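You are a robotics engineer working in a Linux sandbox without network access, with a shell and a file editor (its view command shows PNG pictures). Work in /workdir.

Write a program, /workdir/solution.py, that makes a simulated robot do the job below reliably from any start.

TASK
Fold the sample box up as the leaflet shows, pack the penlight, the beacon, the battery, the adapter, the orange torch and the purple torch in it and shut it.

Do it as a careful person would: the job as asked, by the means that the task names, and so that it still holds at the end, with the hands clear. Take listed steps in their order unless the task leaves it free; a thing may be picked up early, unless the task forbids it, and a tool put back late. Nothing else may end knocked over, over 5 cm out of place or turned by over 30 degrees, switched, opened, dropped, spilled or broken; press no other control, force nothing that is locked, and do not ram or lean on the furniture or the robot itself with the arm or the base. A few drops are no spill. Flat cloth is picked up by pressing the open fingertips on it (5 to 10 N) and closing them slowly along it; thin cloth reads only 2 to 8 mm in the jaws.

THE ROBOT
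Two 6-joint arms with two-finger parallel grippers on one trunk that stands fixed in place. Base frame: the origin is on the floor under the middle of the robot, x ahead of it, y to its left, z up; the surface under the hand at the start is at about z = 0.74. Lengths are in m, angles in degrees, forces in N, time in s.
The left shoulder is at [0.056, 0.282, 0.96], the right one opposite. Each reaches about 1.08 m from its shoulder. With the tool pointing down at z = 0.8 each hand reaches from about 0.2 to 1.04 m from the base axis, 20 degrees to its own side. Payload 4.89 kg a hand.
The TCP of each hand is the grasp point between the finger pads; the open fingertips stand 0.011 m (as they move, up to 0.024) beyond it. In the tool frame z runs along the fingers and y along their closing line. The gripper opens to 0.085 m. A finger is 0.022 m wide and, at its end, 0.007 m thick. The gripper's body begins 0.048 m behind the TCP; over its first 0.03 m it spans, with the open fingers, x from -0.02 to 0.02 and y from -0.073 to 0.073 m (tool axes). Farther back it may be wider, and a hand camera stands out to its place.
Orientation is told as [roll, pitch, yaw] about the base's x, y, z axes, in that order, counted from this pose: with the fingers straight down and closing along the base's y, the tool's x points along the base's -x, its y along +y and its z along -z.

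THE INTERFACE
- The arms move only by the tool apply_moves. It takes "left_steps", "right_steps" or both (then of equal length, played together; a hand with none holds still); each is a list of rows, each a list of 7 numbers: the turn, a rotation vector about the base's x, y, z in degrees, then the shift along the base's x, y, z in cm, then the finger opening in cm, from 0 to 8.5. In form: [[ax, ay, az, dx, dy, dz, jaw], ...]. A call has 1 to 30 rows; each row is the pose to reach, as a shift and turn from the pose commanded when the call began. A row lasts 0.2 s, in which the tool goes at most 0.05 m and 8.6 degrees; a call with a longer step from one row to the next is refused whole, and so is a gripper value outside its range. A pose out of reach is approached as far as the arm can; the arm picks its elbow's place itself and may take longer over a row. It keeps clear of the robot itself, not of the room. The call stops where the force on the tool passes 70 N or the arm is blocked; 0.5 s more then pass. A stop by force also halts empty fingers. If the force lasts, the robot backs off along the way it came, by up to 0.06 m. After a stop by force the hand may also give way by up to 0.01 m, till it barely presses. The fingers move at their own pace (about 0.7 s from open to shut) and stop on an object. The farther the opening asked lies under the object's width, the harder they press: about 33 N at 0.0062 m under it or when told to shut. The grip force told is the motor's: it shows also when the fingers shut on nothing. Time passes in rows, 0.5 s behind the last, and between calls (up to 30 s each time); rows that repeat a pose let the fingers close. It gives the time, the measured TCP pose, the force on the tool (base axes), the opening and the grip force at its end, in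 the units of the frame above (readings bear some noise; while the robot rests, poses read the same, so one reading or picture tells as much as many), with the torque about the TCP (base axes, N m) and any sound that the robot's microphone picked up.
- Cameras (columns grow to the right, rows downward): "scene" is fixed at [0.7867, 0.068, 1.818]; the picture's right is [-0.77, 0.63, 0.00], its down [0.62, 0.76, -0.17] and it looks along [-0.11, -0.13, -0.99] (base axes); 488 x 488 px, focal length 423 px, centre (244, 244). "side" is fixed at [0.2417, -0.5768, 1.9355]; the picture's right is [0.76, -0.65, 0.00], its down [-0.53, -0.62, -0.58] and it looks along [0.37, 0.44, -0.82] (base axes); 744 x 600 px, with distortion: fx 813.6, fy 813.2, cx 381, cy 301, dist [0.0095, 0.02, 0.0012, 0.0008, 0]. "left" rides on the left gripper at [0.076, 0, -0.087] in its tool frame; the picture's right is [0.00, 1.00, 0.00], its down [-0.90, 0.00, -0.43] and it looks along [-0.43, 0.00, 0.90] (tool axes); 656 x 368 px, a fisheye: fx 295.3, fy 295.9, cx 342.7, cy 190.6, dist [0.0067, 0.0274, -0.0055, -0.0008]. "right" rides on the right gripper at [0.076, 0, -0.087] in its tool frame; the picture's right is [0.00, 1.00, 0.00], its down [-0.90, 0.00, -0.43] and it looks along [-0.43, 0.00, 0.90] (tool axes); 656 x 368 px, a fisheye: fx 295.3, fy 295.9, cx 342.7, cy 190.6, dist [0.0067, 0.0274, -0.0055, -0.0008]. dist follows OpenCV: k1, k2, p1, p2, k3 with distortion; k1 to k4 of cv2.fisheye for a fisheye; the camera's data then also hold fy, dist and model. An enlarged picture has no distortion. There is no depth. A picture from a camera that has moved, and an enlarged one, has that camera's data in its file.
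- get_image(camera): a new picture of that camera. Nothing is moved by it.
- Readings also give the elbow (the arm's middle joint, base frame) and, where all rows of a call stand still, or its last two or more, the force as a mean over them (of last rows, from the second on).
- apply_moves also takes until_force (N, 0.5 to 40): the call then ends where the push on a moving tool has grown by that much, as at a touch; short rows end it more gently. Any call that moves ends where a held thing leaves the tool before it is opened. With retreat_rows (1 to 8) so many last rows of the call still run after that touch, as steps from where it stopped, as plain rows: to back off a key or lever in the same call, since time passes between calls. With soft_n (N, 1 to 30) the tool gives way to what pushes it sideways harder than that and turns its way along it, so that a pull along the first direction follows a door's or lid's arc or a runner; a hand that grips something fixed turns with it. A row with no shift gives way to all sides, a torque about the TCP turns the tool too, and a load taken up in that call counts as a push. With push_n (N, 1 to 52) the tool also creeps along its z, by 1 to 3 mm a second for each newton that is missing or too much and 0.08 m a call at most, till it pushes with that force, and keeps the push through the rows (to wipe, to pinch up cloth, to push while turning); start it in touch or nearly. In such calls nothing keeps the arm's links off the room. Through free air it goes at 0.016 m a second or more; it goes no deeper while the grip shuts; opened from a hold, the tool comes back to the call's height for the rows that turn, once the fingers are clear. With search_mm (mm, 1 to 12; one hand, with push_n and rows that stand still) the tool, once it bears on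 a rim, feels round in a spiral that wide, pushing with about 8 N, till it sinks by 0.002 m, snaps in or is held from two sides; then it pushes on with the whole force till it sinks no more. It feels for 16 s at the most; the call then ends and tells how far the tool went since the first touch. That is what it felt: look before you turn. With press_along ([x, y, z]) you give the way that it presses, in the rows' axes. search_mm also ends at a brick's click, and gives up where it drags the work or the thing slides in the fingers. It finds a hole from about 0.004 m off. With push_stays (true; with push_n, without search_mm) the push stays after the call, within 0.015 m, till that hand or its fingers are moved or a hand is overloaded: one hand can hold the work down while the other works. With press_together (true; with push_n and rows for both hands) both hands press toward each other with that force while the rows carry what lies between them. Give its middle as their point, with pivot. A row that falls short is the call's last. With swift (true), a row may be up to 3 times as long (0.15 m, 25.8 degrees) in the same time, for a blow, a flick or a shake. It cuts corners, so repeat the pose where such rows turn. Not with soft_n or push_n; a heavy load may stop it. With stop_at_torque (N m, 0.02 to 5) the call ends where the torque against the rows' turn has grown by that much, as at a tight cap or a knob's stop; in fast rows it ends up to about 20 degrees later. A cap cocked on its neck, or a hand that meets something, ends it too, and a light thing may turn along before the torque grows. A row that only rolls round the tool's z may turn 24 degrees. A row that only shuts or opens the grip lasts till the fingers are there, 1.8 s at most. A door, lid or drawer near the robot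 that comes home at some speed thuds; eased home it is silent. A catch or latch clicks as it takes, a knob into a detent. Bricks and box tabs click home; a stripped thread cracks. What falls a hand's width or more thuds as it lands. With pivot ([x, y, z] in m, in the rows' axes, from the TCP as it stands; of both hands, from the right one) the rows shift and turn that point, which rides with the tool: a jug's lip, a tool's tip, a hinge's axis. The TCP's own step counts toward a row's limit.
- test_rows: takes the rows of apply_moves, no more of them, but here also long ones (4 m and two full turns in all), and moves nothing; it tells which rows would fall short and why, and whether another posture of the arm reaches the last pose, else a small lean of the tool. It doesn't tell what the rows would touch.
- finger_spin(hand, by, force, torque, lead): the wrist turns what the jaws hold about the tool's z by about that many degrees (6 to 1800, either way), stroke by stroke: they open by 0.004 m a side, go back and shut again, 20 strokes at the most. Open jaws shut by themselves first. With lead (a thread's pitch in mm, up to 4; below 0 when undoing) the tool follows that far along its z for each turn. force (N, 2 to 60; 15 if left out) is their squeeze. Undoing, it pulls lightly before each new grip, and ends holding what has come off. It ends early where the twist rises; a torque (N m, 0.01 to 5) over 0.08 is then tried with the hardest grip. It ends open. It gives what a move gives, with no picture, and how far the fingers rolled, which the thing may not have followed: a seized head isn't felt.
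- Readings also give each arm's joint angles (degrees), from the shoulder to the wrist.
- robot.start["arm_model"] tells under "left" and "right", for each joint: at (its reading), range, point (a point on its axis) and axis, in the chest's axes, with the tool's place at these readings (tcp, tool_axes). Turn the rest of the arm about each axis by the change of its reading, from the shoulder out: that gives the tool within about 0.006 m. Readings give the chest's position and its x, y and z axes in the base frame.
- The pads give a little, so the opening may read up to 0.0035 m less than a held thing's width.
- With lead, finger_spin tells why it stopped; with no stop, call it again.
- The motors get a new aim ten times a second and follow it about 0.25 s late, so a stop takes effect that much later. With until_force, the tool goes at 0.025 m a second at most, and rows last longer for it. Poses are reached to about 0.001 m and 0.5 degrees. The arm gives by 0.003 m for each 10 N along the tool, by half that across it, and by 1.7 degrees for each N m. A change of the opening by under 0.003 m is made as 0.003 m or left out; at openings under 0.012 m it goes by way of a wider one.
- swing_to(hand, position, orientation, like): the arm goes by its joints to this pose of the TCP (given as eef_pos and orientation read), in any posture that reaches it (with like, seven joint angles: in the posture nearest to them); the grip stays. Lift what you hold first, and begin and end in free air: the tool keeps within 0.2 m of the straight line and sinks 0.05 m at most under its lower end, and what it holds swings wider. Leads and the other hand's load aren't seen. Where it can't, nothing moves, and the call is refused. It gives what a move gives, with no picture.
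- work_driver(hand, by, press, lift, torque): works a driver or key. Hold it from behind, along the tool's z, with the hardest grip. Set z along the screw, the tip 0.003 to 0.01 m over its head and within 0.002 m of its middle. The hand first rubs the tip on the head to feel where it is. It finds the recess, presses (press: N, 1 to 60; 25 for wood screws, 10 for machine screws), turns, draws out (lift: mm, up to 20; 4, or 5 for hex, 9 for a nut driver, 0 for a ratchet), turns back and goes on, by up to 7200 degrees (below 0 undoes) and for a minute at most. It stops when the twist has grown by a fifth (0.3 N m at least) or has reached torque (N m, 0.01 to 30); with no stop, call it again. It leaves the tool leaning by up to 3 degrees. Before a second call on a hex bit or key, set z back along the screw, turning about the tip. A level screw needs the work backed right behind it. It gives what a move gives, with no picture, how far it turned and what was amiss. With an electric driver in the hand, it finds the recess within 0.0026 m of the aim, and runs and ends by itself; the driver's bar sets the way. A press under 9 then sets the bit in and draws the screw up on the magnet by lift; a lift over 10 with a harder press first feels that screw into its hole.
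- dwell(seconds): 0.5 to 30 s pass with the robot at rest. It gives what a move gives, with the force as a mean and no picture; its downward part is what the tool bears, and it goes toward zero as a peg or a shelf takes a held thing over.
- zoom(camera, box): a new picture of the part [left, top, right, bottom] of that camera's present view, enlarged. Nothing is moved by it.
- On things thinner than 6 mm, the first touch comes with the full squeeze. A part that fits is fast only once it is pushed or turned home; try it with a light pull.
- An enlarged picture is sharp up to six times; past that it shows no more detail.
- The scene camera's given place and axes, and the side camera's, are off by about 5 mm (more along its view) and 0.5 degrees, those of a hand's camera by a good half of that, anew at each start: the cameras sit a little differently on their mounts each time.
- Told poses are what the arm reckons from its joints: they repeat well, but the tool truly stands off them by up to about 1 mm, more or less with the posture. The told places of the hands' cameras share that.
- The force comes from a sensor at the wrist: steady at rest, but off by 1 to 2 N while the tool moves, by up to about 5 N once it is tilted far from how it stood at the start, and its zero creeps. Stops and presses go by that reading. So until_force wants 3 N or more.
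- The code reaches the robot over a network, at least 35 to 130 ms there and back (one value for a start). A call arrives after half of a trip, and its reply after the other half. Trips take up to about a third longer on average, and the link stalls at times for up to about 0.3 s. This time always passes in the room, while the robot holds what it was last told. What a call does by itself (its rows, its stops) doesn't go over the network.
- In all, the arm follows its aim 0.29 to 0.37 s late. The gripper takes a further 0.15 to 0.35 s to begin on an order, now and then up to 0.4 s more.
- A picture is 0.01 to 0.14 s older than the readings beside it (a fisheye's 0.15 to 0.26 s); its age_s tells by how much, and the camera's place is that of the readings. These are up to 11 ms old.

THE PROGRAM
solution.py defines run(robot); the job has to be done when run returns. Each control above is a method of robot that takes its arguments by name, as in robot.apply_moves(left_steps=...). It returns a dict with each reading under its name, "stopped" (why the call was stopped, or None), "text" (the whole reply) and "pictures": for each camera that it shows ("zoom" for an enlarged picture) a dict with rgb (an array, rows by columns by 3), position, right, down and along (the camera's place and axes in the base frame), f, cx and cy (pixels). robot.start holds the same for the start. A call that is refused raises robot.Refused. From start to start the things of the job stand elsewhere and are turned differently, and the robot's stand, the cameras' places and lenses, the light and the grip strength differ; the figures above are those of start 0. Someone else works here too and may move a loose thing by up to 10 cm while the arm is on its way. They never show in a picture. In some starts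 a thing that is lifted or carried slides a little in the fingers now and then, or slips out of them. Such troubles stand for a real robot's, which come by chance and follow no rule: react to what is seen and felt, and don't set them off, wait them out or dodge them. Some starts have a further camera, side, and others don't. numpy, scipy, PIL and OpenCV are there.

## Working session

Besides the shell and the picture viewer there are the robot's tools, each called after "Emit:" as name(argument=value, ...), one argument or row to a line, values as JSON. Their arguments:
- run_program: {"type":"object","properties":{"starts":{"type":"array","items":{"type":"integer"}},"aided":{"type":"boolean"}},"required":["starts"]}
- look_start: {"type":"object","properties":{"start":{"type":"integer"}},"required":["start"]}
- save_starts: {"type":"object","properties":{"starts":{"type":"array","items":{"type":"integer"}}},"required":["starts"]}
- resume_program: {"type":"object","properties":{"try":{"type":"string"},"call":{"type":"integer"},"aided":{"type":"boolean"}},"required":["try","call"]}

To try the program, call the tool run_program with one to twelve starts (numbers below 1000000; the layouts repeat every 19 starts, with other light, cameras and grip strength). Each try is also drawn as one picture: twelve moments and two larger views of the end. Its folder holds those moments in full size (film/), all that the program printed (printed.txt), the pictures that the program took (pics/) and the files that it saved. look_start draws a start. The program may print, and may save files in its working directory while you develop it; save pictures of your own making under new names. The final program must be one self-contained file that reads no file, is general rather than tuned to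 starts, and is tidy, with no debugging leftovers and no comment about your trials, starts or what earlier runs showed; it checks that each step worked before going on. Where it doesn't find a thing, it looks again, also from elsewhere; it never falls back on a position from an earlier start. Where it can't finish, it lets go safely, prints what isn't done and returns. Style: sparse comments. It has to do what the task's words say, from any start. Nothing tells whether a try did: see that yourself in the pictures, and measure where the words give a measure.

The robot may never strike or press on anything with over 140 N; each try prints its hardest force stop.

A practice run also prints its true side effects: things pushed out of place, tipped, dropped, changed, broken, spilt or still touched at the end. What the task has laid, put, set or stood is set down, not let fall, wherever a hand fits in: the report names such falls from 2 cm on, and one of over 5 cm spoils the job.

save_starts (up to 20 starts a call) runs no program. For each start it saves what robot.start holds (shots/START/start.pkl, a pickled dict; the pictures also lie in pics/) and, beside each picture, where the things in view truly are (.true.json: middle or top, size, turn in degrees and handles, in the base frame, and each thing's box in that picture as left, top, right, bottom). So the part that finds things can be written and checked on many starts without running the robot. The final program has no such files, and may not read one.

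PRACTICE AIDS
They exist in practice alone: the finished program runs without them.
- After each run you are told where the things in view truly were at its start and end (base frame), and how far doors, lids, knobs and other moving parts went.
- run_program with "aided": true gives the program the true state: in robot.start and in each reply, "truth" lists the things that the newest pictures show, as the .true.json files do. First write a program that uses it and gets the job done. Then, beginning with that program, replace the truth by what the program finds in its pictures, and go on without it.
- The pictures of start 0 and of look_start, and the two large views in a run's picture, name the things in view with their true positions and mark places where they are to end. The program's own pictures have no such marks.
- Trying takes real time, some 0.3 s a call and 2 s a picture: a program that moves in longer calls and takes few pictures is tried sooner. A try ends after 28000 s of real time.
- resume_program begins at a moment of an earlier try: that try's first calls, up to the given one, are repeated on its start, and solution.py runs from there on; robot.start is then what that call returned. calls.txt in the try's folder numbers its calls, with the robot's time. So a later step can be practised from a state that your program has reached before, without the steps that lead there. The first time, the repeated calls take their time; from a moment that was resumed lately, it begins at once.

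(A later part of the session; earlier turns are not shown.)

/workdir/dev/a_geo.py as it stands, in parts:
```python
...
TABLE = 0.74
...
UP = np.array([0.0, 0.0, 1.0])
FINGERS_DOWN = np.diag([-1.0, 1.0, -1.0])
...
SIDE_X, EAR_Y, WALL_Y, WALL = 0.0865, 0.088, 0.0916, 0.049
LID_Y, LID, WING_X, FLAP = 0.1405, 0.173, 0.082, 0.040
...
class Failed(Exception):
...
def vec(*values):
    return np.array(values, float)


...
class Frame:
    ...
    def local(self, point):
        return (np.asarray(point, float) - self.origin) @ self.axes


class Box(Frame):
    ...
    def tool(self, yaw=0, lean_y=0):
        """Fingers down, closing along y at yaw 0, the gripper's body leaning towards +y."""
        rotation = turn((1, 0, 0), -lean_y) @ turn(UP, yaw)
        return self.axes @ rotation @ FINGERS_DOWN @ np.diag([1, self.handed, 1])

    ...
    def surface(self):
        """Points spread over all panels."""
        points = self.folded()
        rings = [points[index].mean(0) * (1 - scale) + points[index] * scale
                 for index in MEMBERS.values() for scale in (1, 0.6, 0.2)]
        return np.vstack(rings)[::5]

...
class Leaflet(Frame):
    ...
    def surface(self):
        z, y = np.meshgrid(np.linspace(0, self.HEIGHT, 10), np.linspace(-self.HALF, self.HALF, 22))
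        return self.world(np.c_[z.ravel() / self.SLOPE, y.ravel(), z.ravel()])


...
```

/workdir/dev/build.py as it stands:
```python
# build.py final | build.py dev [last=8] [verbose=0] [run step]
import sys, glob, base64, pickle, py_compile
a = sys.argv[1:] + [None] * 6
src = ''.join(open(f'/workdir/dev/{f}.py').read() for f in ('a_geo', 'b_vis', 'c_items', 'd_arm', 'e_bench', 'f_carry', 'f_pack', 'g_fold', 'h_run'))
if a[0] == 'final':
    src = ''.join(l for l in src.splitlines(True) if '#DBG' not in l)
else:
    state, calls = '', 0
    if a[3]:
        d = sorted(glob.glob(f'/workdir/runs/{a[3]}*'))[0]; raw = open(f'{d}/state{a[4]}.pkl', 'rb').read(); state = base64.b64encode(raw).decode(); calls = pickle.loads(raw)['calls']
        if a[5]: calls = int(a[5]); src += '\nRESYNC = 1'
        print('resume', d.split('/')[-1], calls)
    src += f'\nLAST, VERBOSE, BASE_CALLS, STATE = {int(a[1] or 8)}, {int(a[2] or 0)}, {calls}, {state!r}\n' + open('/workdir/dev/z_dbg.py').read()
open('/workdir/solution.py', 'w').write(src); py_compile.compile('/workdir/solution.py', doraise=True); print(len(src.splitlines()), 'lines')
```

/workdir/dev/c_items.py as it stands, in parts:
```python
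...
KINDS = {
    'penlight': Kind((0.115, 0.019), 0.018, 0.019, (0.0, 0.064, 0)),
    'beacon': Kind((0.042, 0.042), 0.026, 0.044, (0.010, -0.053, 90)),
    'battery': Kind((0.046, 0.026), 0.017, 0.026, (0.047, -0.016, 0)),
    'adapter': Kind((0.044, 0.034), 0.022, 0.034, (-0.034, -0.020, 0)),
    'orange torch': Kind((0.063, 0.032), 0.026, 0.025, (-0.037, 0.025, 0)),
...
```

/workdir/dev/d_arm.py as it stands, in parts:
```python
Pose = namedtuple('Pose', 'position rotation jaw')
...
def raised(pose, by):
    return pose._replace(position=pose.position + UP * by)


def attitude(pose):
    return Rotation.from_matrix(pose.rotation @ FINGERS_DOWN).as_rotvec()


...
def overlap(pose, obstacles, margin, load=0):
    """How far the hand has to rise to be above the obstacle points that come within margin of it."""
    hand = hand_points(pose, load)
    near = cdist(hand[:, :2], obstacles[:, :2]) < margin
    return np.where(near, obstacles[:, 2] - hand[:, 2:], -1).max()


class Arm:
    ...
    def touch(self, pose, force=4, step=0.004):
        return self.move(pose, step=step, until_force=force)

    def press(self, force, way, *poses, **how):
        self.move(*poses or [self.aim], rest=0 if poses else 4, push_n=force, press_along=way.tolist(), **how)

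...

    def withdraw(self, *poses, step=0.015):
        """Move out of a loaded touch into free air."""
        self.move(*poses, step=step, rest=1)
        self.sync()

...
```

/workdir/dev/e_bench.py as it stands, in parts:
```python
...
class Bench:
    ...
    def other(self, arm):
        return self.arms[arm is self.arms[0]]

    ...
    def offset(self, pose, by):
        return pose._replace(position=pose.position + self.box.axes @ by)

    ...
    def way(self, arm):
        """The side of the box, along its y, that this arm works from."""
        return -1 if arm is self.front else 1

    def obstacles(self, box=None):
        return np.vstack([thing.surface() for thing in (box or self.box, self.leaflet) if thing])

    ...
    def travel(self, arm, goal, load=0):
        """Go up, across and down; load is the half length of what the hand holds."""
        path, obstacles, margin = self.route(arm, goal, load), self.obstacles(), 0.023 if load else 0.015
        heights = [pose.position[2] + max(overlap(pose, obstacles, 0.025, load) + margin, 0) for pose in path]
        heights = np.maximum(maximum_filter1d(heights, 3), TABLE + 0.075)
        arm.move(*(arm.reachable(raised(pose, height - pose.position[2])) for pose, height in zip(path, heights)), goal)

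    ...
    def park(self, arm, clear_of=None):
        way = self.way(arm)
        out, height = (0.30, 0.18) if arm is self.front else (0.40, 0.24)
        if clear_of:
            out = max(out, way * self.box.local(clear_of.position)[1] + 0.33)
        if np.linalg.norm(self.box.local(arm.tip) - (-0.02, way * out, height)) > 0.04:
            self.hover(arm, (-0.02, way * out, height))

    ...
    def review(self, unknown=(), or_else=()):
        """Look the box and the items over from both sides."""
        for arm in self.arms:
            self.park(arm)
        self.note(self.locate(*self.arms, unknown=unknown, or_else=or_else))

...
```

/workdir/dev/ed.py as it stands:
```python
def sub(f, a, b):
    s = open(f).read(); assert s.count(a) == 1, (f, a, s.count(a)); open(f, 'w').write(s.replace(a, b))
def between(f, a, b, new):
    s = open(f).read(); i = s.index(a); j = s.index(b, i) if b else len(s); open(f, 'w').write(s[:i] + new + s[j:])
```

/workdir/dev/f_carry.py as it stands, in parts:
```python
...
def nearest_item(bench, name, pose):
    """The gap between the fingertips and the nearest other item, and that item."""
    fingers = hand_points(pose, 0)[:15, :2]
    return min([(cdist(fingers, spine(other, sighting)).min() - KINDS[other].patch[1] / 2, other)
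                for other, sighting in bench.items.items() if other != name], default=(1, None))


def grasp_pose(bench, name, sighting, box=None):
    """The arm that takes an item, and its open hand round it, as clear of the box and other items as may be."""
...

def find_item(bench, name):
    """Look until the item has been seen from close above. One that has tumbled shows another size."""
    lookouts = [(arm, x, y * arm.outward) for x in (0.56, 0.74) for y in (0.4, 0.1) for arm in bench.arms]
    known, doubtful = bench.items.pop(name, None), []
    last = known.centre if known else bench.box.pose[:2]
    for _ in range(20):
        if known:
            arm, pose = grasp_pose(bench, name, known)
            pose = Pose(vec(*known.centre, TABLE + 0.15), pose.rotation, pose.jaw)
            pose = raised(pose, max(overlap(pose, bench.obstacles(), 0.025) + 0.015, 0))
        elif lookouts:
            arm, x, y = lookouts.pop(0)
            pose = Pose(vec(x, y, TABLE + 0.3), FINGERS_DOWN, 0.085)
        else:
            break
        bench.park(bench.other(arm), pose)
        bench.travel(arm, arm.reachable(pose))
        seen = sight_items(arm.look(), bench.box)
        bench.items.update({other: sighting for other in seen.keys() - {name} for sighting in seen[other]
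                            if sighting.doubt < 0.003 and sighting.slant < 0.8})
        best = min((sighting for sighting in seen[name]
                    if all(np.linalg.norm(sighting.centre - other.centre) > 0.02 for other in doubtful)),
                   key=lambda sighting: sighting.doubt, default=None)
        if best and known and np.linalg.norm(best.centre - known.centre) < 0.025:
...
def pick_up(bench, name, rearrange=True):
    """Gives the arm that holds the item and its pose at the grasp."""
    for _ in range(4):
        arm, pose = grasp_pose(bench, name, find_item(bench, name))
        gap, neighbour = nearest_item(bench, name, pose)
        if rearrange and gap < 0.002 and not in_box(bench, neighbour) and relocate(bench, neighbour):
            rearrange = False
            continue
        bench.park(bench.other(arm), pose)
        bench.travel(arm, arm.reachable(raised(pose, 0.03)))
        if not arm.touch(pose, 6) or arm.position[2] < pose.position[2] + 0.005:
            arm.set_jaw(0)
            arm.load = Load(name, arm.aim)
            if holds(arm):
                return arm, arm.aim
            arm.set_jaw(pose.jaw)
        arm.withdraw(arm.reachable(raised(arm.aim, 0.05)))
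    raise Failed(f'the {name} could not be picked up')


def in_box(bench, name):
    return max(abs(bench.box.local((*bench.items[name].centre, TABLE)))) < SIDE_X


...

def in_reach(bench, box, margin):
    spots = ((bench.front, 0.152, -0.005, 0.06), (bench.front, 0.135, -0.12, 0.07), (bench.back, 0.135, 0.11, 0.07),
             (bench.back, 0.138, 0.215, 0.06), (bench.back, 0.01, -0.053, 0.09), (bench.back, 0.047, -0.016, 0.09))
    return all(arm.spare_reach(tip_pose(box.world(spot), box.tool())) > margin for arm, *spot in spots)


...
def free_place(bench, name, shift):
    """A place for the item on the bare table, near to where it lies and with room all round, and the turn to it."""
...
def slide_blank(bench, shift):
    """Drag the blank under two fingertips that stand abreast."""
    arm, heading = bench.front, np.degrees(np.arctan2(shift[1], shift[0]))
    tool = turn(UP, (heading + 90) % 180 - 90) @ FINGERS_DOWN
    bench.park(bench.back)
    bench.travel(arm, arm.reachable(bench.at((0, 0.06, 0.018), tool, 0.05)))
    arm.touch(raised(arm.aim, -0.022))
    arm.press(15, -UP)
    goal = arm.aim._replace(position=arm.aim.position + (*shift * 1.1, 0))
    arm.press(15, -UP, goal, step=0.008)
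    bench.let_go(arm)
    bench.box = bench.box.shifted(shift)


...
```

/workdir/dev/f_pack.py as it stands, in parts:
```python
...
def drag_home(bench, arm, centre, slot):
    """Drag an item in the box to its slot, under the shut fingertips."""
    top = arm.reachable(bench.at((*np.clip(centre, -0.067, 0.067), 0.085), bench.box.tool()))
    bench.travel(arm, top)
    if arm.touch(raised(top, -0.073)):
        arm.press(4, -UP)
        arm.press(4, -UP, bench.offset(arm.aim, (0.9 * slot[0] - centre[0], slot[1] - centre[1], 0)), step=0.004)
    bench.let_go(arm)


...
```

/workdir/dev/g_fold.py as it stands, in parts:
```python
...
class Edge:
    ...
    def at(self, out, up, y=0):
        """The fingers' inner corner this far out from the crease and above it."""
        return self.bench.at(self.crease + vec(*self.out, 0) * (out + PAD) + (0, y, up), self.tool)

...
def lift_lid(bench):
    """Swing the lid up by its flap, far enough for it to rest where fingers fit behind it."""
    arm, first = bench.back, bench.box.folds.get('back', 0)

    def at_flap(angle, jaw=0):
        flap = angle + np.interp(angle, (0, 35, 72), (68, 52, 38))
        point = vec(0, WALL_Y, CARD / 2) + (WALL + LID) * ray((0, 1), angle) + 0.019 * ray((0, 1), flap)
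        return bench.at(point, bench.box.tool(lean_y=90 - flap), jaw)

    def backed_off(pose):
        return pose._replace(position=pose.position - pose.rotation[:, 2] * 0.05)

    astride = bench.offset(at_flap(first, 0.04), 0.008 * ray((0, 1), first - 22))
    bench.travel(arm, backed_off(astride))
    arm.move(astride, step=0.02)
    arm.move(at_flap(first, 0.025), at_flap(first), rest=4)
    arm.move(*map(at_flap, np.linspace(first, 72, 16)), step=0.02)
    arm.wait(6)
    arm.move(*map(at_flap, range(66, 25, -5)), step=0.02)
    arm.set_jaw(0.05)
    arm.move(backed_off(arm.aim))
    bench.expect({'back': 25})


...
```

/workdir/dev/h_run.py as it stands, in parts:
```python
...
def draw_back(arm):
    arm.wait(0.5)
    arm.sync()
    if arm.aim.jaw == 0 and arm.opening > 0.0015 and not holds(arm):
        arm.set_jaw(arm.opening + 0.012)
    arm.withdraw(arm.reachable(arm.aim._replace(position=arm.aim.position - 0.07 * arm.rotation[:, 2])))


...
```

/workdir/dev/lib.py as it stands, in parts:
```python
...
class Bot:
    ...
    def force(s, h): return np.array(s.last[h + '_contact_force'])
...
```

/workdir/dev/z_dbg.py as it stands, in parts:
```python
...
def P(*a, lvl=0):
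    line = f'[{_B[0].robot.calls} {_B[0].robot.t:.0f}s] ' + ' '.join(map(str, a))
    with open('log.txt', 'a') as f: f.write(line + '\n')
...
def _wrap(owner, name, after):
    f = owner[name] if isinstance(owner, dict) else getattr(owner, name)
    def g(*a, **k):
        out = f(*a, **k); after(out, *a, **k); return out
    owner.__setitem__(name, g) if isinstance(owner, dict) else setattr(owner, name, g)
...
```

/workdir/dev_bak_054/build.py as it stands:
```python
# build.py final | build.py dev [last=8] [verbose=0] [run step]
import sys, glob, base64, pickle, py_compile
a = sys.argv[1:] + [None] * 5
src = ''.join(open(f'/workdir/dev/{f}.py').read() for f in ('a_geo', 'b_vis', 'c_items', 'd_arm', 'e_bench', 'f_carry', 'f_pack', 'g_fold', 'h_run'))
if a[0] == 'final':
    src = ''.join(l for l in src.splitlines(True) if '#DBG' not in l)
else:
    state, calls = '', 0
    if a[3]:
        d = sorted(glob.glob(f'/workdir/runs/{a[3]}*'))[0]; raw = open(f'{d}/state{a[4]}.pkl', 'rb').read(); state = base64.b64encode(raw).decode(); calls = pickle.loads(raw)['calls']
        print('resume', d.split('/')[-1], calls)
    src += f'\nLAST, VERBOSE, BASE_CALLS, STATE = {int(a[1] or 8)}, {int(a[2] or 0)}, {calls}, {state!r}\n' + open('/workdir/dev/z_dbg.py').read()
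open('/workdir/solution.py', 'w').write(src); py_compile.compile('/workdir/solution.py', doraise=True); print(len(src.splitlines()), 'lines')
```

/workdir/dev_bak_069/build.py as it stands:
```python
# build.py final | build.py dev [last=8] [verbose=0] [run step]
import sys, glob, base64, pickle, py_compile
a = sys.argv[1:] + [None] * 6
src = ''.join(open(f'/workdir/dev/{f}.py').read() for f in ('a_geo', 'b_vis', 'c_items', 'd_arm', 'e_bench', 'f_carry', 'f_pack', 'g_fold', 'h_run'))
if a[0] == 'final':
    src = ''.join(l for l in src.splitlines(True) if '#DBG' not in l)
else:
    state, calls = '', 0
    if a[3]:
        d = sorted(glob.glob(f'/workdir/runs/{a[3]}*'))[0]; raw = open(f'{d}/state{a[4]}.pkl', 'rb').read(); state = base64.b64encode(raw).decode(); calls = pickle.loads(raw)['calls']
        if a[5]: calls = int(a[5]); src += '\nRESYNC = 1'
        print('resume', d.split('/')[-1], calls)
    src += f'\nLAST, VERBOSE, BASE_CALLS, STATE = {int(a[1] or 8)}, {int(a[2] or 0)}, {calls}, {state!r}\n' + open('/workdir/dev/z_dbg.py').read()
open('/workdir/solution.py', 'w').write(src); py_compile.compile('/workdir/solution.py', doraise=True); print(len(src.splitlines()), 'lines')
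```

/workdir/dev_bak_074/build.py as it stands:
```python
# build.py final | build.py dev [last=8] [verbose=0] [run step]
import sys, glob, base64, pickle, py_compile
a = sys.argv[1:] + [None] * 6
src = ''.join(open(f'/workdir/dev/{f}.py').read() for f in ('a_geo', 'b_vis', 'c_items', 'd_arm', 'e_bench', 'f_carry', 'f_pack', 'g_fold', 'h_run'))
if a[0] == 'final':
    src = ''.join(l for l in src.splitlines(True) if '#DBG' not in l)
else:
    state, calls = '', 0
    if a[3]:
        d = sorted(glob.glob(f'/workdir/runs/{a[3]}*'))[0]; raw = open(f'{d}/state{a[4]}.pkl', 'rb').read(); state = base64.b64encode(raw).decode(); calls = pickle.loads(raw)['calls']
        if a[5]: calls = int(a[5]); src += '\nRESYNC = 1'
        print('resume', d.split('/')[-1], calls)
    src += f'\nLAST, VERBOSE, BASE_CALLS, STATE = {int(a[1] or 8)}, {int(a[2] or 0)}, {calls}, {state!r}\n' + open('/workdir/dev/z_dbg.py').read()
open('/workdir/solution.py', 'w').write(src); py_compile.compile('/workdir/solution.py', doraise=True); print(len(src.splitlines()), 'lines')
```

View /workdir/runs/077_start57/film.png

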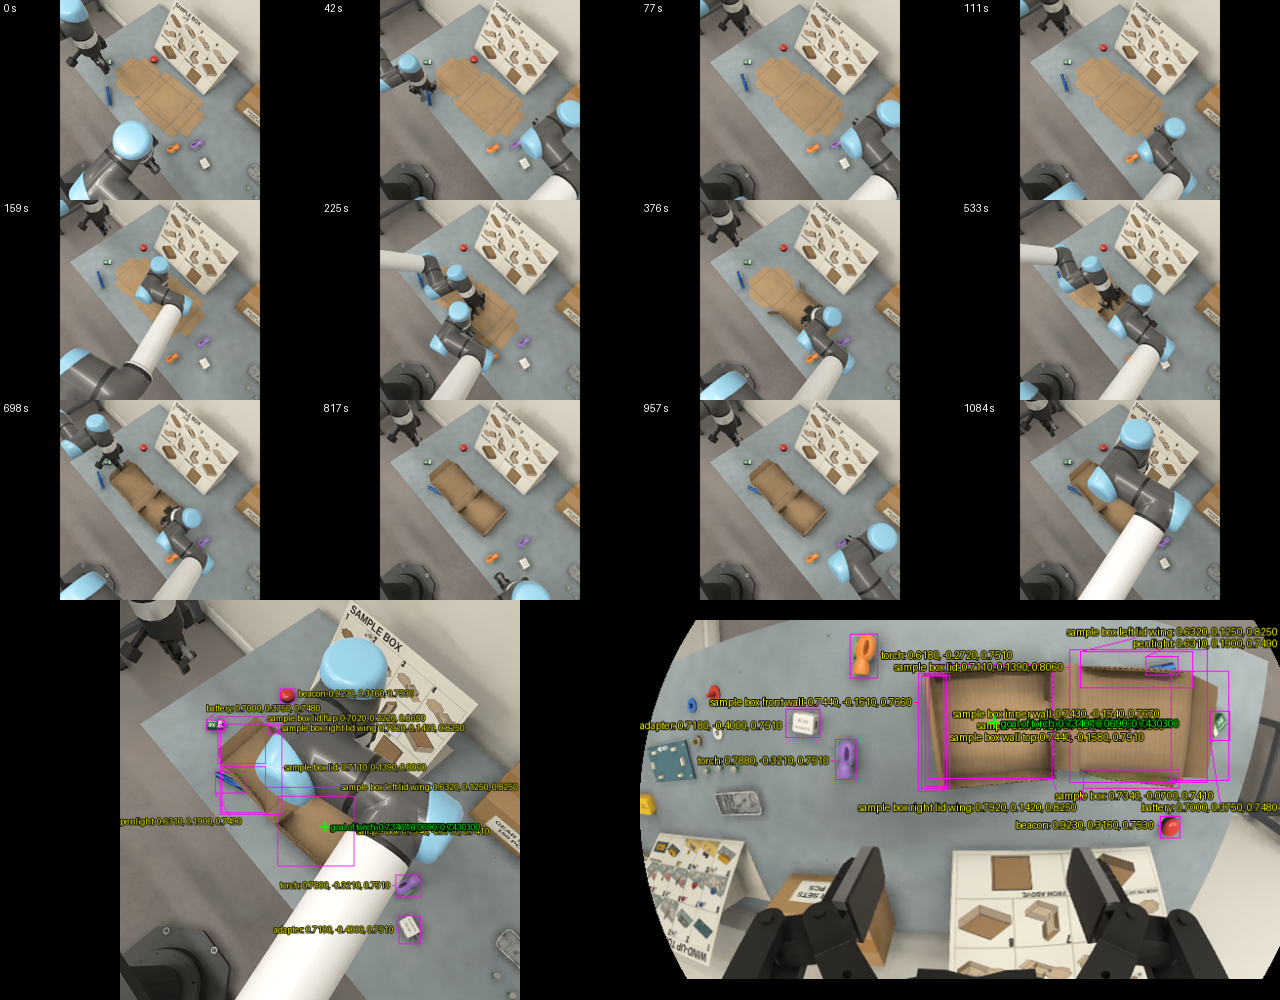

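```bash
cd /workdir/dev
cp -r /workdir/dev /workdir/dev_bak_077; python3 - <<'EOF'
from ed import *
sub('d_arm.py', '''def attitude(pose):''', '''def backed_off(pose, by):
    return pose._replace(position=pose.position - pose.rotation[:, 2] * by)


def attitude(pose):''')
sub('g_fold.py', '''    def backed_off(pose):
        return pose._replace(position=pose.position - pose.rotation[:, 2] * 0.05)

''', '')
sub('g_fold.py', 'backed_off(astride))', 'backed_off(astride, 0.05))')
sub('g_fold.py', 'backed_off(arm.aim))', 'backed_off(arm.aim, 0.05))')
sub('h_run.py', "arm.aim._replace(position=arm.aim.position - 0.07 * arm.rotation[:, 2])", "backed_off(arm.aim, 0.07)")
sub('d_arm.py', '''    def withdraw(self''', '''    def drag(self, shift, force=4):
        """Draw what the fingertips stand on along with them."""
        self.press(force, -UP)
        self.press(force, -UP, self.aim._replace(position=self.aim.position + shift), step=0.005)

    def withdraw(self''')
sub('f_pack.py', '''        arm.press(4, -UP)
        arm.press(4, -UP, bench.offset(arm.aim, (0.9 * slot[0] - centre[0], slot[1] - centre[1], 0)), step=0.004)
''', '''        arm.drag(bench.box.axes @ (0.9 * slot[0] - centre[0], slot[1] - centre[1], 0))
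''')
sub('f_carry.py', '''    arm.press(15, -UP)
    goal = arm.aim._replace(position=arm.aim.position + (*shift * 1.1, 0))
    arm.press(15, -UP, goal, step=0.008)
''', '''    arm.drag((*shift * 1.1, 0), 15)
''')
between('f_carry.py', 'def find_item(', '        bench.park(bench.other(arm), pose)', '''def under_lid(bench, sighting):
    x, y, _ = bench.box.local((*sighting.centre, TABLE))
    return bench.box.folds.get('back', 0) > 15 and abs(x) < 0.13 and LID_Y < y < 0.3


def find_item(bench, name):
    """Look until the item has been seen from close by. One that has tumbled shows another size."""
    from_behind = bench.back, bench.at((0.04, 0.42, 0.13), bench.box.tool(), 0.085)
    lookouts = [(arm, Pose(vec(x, y * arm.outward, TABLE + 0.3), FINGERS_DOWN, 0.085))
                for x in (0.56, 0.74) for y in (0.4, 0.1) for arm in bench.arms] + [from_behind]
    known, doubtful = bench.items.pop(name, None), []
    last = known.centre if known else bench.box.pose[:2]
    for _ in range(20):
        if known and under_lid(bench, known):
            arm, pose = from_behind
        elif known:
            arm, pose = grasp_pose(bench, name, known)
            pose = Pose(vec(*known.centre, TABLE + 0.15), pose.rotation, pose.jaw)
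            pose = raised(pose, max(overlap(pose, bench.obstacles(), 0.025) + 0.015, 0))
        elif lookouts:
            arm, pose = lookouts.pop(0)
        else:
            break
''')
sub('f_carry.py', '''        gap, neighbour = nearest_item(bench, name, pose)
''', '''        if overlap(pose, bench.box.surface(), 0.008) > 0.003 and not in_box(bench, name):
            pull_clear(bench, name)
            continue
        gap, neighbour = nearest_item(bench, name, pose)
''')
sub('f_carry.py', '''def in_reach(bench''', '''def pull_clear(bench, name):
    """Drag an item out from under the lid or away from a wall, under the shut fingertips of a leaning hand."""
    bench.review()
    sighting, (place, _) = bench.items[name], free_place(bench, name, np.zeros(2)) or (None, 0)
    if not place:
        raise Failed(f'there is no room to get at the {name}')
    x, y, _ = bench.box.local((*sighting.centre, TABLE))
    arm, lean = (bench.back, 58) if y > LID_Y else (bench.front, -25)
    if -WALL_Y < y < LID_Y:
        x = np.copysign(max(abs(x), 0.106), x)
    top = bench.at((x, y - 0.008 * bench.way(arm), KINDS[name].height + 0.016), bench.box.tool(lean_y=lean))
    bench.travel(arm, backed_off(top, 0.2))
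    blocked, unloaded = arm.touch(top, 8), arm.force[2]
    if not blocked and arm.touch(raised(top, -0.024)):
        arm.drag((*place.centre - sighting.centre, 0), max(1, unloaded + 4))
        bench.items[name] = place
    arm.withdraw(backed_off(arm.aim, 0.03), backed_off(top, 0.2), step=0.025)
    bench.review()


def in_reach(bench''')
EOF
cat ed.py; grep -n "def find_item" -A 42 f_carry.py | sed -n 15,30p; cat >> z_dbg.py <<'EOF'
_wrap(globals(), 'pull_clear', lambda out, b, n: P('slot PULLED', n, b.items[n].centre * 1e3))
EOF
python3 build.py dev 7 1 077_start57 7 363; sed -n '355,385p' ../runs/077_start57/calls.txt | cut -c1-150
```

```text
def sub(f, a, b):
    s = open(f).read(); assert s.count(a) == 1, (f, a, s.count(a)); open(f, 'w').write(s.replace(a, b))
def between(f, a, b, new):
    s = open(f).read(); i = s.index(a); j = s.index(b, i) if b else len(s); open(f, 'w').write(s[:i] + new + s[j:])
51-        elif lookouts:
52-            arm, pose = lookouts.pop(0)
53-        else:
54-            break
55-        bench.park(bench.other(arm), pose)
56-        bench.travel(arm, arm.reachable(pose))
57-        seen = sight_items(arm.look(), bench.box)
58-        bench.items.update({other: sighting for other in seen.keys() - {name} for sighting in seen[other]
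59-                            if sighting.doubt < 0.003 and sighting.slant < 0.8})
60-        best = min((sighting for sighting in seen[name]
61-                    if all(np.linalg.norm(sighting.centre - other.centre) > 0.02 for other in doubtful)),
62-                   key=lambda sighting: sighting.doubt, default=None)
63-        if best and known and np.linalg.norm(best.centre - known.centre) < 0.025:
64-            if best.doubt < CLEAR_SIGHT:
65-                bench.items[name] = best
66-                return best
resume 077_start57 363
1667 lines
355 755.3 s apply_moves
356 757.4 s apply_moves
357 760.8 s apply_moves
358 762.5 s apply_moves
359 763.6 s dwell
360 763.7 s get_image
361 765.5 s apply_moves
362 766.6 s dwell
363 766.7 s get_image
364 772.0 s apply_moves
365 773.1 s dwell
366 773.2 s get_image
367 775.4 s apply_moves
368 776.5 s dwell
369 776.6 s get_image
370 778.4 s apply_moves
371 780.7 s apply_moves
372 782.4 s apply_moves
373 784.1 s apply_moves
374 785.8 s apply_moves
375 787.4 s apply_moves
376 788.5 s dwell
377 788.6 s get_image
378 790.3 s apply_moves
379 791.5 s dwell
380 791.5 s get_image
381 794.0 s apply_moves
382 795.8 s apply_moves
383 797.6 s apply_moves
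384 799.3 s apply_moves
385 800.5 s dwell
```

```bash
cd /workdir/dev; python3 build.py dev 7 1 077_start57 7 375
```

```text
resume 077_start57 375
1667 lines
```

Emit:
resume_program(
  try="077_start57",
  call=375,
  aided=true,
)

```text
start 57: the program ran to its end; ended at 1091 s after 200 calls; force stops 0; side effects: none; picture: runs/078_start57/film.png
truly, at the start (base frame, m): sample box middle [0.8, -0.042, 0.741], turned 7.0 degrees; penlight middle [0.579, 0.196, 0.749], turned -118.0 degrees; sample box inside top [0.8, -0.04, 0.743], turned 7.0 degrees; beacon middle [0.918, 0.212, 0.753], turned 97.0 degrees; battery middle [0.7, 0.375, 0.748], turned -42.0 degrees; adapter middle [0.718, -0.4, 0.751], turned -104.0 degrees; torch middle [0.652, -0.242, 0.751], turned -15.0 degrees; torch middle [0.754, -0.304, 0.751], turned -12.0 degrees; sample box left lid wing middle [0.674, 0.176, 0.741], turned to 0.0 degrees (shut 90.0, open 0.0); sample box left back ear middle [0.677, 0.061, 0.741], turned to 0.0 degrees (shut 90.0, open 0.0); sample box lid middle [0.774, 0.184, 0.741], turned to 0.0 degrees (shut 90.0, open 0.0); sample box lid flap middle [0.762, 0.29, 0.741], turned to 0.0 degrees (shut 90.0, open 0.0); sample box back wall middle [0.787, 0.074, 0.741], turned to -0.0 degrees (shut 90.0, open 0.0); sample box left front ear middle [0.704, -0.171, 0.741], turned to -0.0 degrees (shut 90.0, open 0.0); sample box left side middle [0.69, -0.054, 0.741], turned to 0.0 degrees (shut 90.0, open 0.0); sample box right lid wing middle [0.874, 0.199, 0.741], turned to -0.0 degrees (shut 90.0, open 0.0)
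truly, at the end (base frame, m): sample box middle [0.732, -0.068, 0.741], turned 6.0 degrees; penlight middle [0.631, 0.19, 0.749], turned -69.0 degrees; sample box inside top [0.731, -0.066, 0.743], turned 6.0 degrees; beacon middle [0.923, 0.316, 0.753], turned 97.0 degrees; battery middle [0.7, 0.375, 0.748], turned -42.0 degrees; adapter middle [0.718, -0.4, 0.751], turned -104.0 degrees; torch middle [0.618, -0.272, 0.751], turned -11.0 degrees; torch middle [0.788, -0.321, 0.751], turned -9.0 degrees; sample box lid flap middle [0.705, 0.201, 0.897], turned to 44.4 degrees (shut 90.0, open 0.0); sample box lid middle [0.712, 0.13, 0.825], turned to -0.5 degrees (shut 90.0, open 0.0); sample box right lid wing middle [0.794, 0.129, 0.842], turned to 93.5 degrees (shut 90.0, open 0.0); sample box left lid wing middle [0.633, 0.113, 0.842], turned to 94.1 degrees (shut 90.0, open 0.0); sample box wall top middle [0.74, -0.156, 0.791], turned to 87.5 degrees (shut 90.0, open 0.0); sample box front wall middle [0.741, -0.159, 0.766], turned to 89.4 degrees (shut 90.0, open 0.0); sample box left front ear middle [0.683, -0.162, 0.766], turned to 89.6 degrees (shut 90.0, open 0.0); sample box inner wall middle [0.74, -0.152, 0.767], turned to 91.6 degrees (shut 90.0, open 0.0)
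truly, parts that move: sample box left lid wing turns from 90 (shut) to 0 (open) degrees: 0 at the start, 0 to 157.6 on the way, 94.1 at the end; sample box left back ear turns from 90 (shut) to 0 (open) degrees: 0 at the start, -76.5 to 158.3 on the way, 93.9 at the end; sample box lid turns from 90 (shut) to 0 (open) degrees: 0 at the start, -0.5 to 10.3 on the way, -0.5 at the end; sample box lid flap turns from 90 (shut) to 0 (open) degrees: 0 at the start, 0 to 90.1 on the way, 44.4 at the end; sample box back wall turns from 90 (shut) to 0 (open) degrees: -0 at the start, -0.2 to 39.1 on the way, 38.2 at the end; sample box left front ear turns from 90 (shut) to 0 (open) degrees: -0 at the start, -76.5 to 144.3 on the way, 89.6 at the end; sample box left side turns from 90 (shut) to 0 (open) degrees: 0 at the start, 0 to 160.2 on the way, 90 at the end; sample box right lid wing turns from 90 (shut) to 0 (open) degrees: -0 at the start, -0 to 156.8 on the way, 93.5 at the end
Trouble: the penlight is not to be seen
Trouble: the penlight is not to be seen
Trouble: the penlight is not to be seen
FAILED packing
```

```bash
cd /workdir/dev; python3 lg.py last 7 7 | cut -c1-150 | head -75
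```

```text
##### 078_start57
[375 787s] == 7
[376 791s] l 13 tip [-19.8 400.4 239.6] f [-0.4 -0.4 0. ]
[380 793s] locate [731.9 -67.4 5.4] err [-0. 0.6] m511 c0 top=90/88 back=38 lid=0/-0 flap=44/44 nbe=97 nw=94/94 fbe=93 fw=95/94
[381 796s] r 10 tip [12. -29.8 160.2] f [0.1 -0.7 0.1]
[383 797s] locate [733.2 -66.6 5.8] err [1.3 1.3] m207 c2
[384 799s] r 5 tip [79.6 20.4 159.9] f [-0.2 -0.4 -0.4]
[386 800s] locate [732.7 -66.5 5.6] err [0.8 1.5] m143 c5
[386 800s] survey
[387 804s] r 12 tip [-20.4 -300.1 179.9] f [0.6 0.8 -1.3]
[388 807s] l 6 tip [40. 420.6 130.1] f [0.2 -0. 0.1] j85
[391 810s] l 8 tip [-126.1 481.1 289.9] f [0.9 -0.3 -0.4] j85
[394 814s] l 8 tip [40.3 419.7 130. ] f [0.2 -0.3 0.2] j85
[397 817s] l 6 tip [-19.6 400.4 240.1] f [0.2 -0.2 -0.2]
[398 820s] r 8 tip [-204.1 -315.5 290.1] f [-0. -0.3 -0.9] j85
[401 824s] r 8 tip [-20.1 -299.9 179.5] f [0.7 -0.3 0. ]
[402 827s] l 10 tip [-155.7 182.7 289.7] f [0.2 0.3 -0.5] j85
[405 832s] l 11 tip [40.5 419.7 129.9] f [-0.1 -0.2 -0.1] j85
[408 835s] l 6 tip [-19.3 400.5 240. ] f [0.5 -0.2 0. ]
[409 838s] r 12 tip [-175.9 -16.7 289.9] f [0.4 0.4 -1.1] j85
[412 843s] r 12 tip [-20.6 -300.3 180.1] f [-0.1 0.2 -0.9]
[413 846s] l 6 tip [40.6 419.7 130.1] f [0. 0. -0.1] j85
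[416 849s] l 6 tip [53. 463.9 290. ] f [-0. -0.2 -0.3] j85
[419 853s] l 6 tip [40.7 420.2 130.7] f [-0.1 -0.2 -0.1] j85
[422 856s] l 6 tip [-20.2 400.4 240.1] f [0.3 -0.1 -0.6]
[423 858s] r 5 tip [-25.6 -332.5 289.6] f [-0.5 0.3 -1.4] j85
[426 862s] r 5 tip [-19.9 -300. 179.2] f [0.1 0.7 0.2]
[427 864s] l 9 tip [23.6 164.5 289.8] f [-0.2 0.2 -0.3] j85
[430 869s] l 9 tip [-20. 400.2 240.2] f [0.1 -0.2 -0.3]
[431 872s] r 10 tip [3.8 -34. 290. ] f [-0.4 -0.7 -0.6] j85
[434 877s] r 10 tip [-20. -300.2 179.9] f [0. 0. -0.6]
[435 880s] l 6 tip [40.5 420.1 130.7] f [0.3 0.1 -0.1] j85
[437 881s] FAILED the penlight is not to be seen ['pack:1157', 'put_in_box:1105', 'g:1587', 'pick_up:862', 'g:1587', 'find_item:847']
[439 884s] r 6 tip [-20.4 -300.3 249.8] f [0.1 0.5 -0.7]
[441 887s] l 6 tip [40.2 420.1 200. ] f [0.1 0.1 -0.7] j85
[442 888s] l 4 tip [-20.3 399.6 240. ] f [0.7 0. -0.6]
[443 890s] r 4 tip [-19.7 -300.1 180.6] f [-0.5 0.3 -0.4]
[447 892s] locate [732. -67. 5.4] err [0.1 1. ] m506 c0
[448 896s] r 10 tip [12.6 -29.7 160.1] f [0.1 -0.5 -0.9]
[450 897s] locate [732.9 -66.7 5.8] err [1. 1.2] m187 c2
[451 899s] r 5 tip [79.6 20.1 159.9] f [-0.6 -0.1 -0.8]
[453 900s] locate [732.7 -66.4 5.6] err [0.9 1.6] m141 c5
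[453 900s] survey
[454 903s] r 12 tip [-19.2 -300.1 180.1] f [0.9 0.7 -0.1]
[455 906s] l 6 tip [39.8 419. 130.5] f [0.7 0. 0.4] j85
[458 909s] l 8 tip [-126.5 481.1 289.7] f [0.5 -0.6 -0.2] j85
[461 913s] l 8 tip [39.8 419.5 130.2] f [0.3 -0.4 0.1] j85
[464 916s] l 6 tip [-20.5 399.3 239.8] f [0.4 0.1 0. ]
[465 919s] r 8 tip [-204.1 -315.5 289.9] f [0.3 0.2 -0.5] j85
[468 923s] r 8 tip [-19.3 -299.9 180.7] f [0.3 0.1 -0.5]
[469 926s] l 10 tip [-155.9 182.6 290.1] f [0.5 -0.2 0. ] j85
[472 930s] l 11 tip [40. 419.9 130.1] f [0.2 -0. 0. ] j85
[475 934s] l 6 tip [-20.5 400. 239.9] f [0.4 -0. -0.7]
[476 937s] r 12 tip [-174.6 -16.4 289.7] f [1.1 -0.7 -0.7] j85
[479 942s] r 12 tip [-19.3 -300.2 180.3] f [0.1 0.8 0. ]
[480 945s] l 6 tip [40.3 419.5 130.3] f [-0. -0.3 0.1] j85
[483 948s] l 6 tip [52.7 463. 290. ] f [0.3 -0.5 0.3] j85
[486 952s] l 6 tip [40. 419.5 130.2] f [-0.1 -0.6 0.1] j85
[489 955s] l 6 tip [-20.2 400.1 240.2] f [0.3 -0.1 -0.5]
[490 958s] r 5 tip [-25. -332.2 289.5] f [-0.5 -0.4 -0.2] j85
[493 962s] r 5 tip [-19.2 -299.3 180. ] f [0. 0.3 0. ]
[494 964s] l 9 tip [23.2 164.3 290.1] f [-0.1 0.3 -0.2] j85
[497 969s] l 9 tip [-20.2 400. 239.7] f [0.2 -0.5 -0.3]
[498 972s] r 10 tip [4.4 -33.2 289.5] f [-0.2 -0.6 -0.8] j85
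[501 977s] r 10 tip [-20. -299.4 180.5] f [-0.7 -0. -0.5]
[502 980s] l 6 tip [39.9 419.1 130.8] f [0.1 -0.3 0.1] j85
[504 981s] FAILED the penlight is not to be seen ['pack:1157', 'put_in_box:1105', 'g:1587', 'pick_up:862', 'g:1587', 'find_item:847']
[506 984s] r 6 tip [-19.9 -298.9 250.7] f [0.3 0.3 -1.5]
[508 987s] l 6 tip [40. 420.1 200. ] f [0.3 -0.1 -1. ] j85
[509 989s] l 4 tip [-19.9 400. 240.1] f [0.7 0.1 0.1]
[510 991s] r 4 tip [-19.3 -300.1 179.1] f [-0.1 -0.7 -0.4]
[514 993s] locate [732. -66.8 5.5] err [0.1 1.2] m523 c0
[515 997s] r 10 tip [12.1 -31.2 159.3] f [-0.2 0. -0.1]
[517 998s] locate [733.3 -66.5 5.8] err [1.4 1.4] m208 c2
[518 1000s] r 5 tip [79.4 19.4 159.4] f [-0.2 0.1 -0.7]
```

```bash
cd /workdir; ls runs | tail -3; ls runs/078_start57/pics | head -20; cat dev/t10.py; cat dev/m.py
```

```text
077_start68
077_start69
078_start57
430_left.json
430_left.png
432_right.json
432_right.png
435_right.json
435_right.png
438_right.json
438_right.png
442_left.json
442_left.png
445_left.json
445_left.png
448_left.json
448_left.png
453_right.json
453_right.png
457_left.json
457_left.png
460_left.json
460_left.png
import sys, glob, json, pickle; sys.path.insert(0,'/workdir')
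import solution; solution.P=lambda *a,**k:None
from solution import *
def load(run, state):
    st=pickle.load(open(f'/workdir/runs/{run}/state{state}.pkl','rb')); cams={}
    for h,(aim,t,m) in zip(HANDS,st['arms']): c=cams[h]=Camera(); c.table,c.mount=t,m
    return st,cams
def view(f,cams):
    d=json.load(open(f[:-4]+'.json')); d['rgb']=cv2.imread(f)[...,::-1].copy()
    return View(d,cams[f[:-4].split('_')[-1]])
if __name__=='__main__':
    run=sys.argv[1]; st,cams=load(run,7); p=np.array([*map(float,sys.argv[2:4]),TABLE+0.02]); lo,hi=map(int,sys.argv[4:6]); ims=[]
    for f in sorted(glob.glob(f'/workdir/runs/{run}/pics/*t.png')):
        n=int(f.split('/')[-1][:3])
        if not lo<=n<=hi: continue
        v=view(f,cams); px=v.project(p[None])[0]
        if not(20<px[0]<636 and 20<px[1]<348): continue
        c=v.colour[int(px[1]),int(px[0])]; s=sight_items(v)['adapter']
        print(f.split('/')[-1], px.round(), np.round(c*100), v.data['rgb'][int(px[1]),int(px[0])], [(np.round(x.centre*1e3),round(x.doubt*1e3,1)) for x in s], 'table', np.round(np.median(v.colour[v.table],0)*100))
import sys, glob, cv2, numpy as np, os
# montage: m.py run cols size [patterns]
run = sorted(glob.glob(f'/workdir/runs/{sys.argv[1]}*'))[-1] if sys.argv[1] != 'last' else max(glob.glob('/workdir/runs/*'), key=os.path.getmtime)
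cols = int(sys.argv[2]); W = int(sys.argv[3])
fs = [f for p in (sys.argv[4:] or ['s*.png']) for f in sorted(glob.glob(run + '/' + p)) if f.endswith('png')]
ims = []
for f in fs:
    im = cv2.imread(f); im = cv2.resize(im, (W, int(im.shape[0] * W / im.shape[1])), interpolation=cv2.INTER_AREA if W < im.shape[1] else cv2.INTER_CUBIC)
    cv2.putText(im, os.path.basename(f)[:-4], (4, 16), 0, 0.55, (0, 0, 255), 2); ims.append(im)
rows = []
for i in range(0, len(ims), cols):
    r = ims[i:i + cols]; H = max(x.shape[0] for x in r)
    r = [np.pad(x, ((0, H - x.shape[0]), (0, 0), (0, 0))) for x in r] + [np.zeros((H, W, 3), np.uint8)] * (cols - len(r))
    rows.append(np.hstack(r))
cv2.imwrite('/workdir/tmp/a.png', np.vstack(rows)); print(run, len(ims))
```

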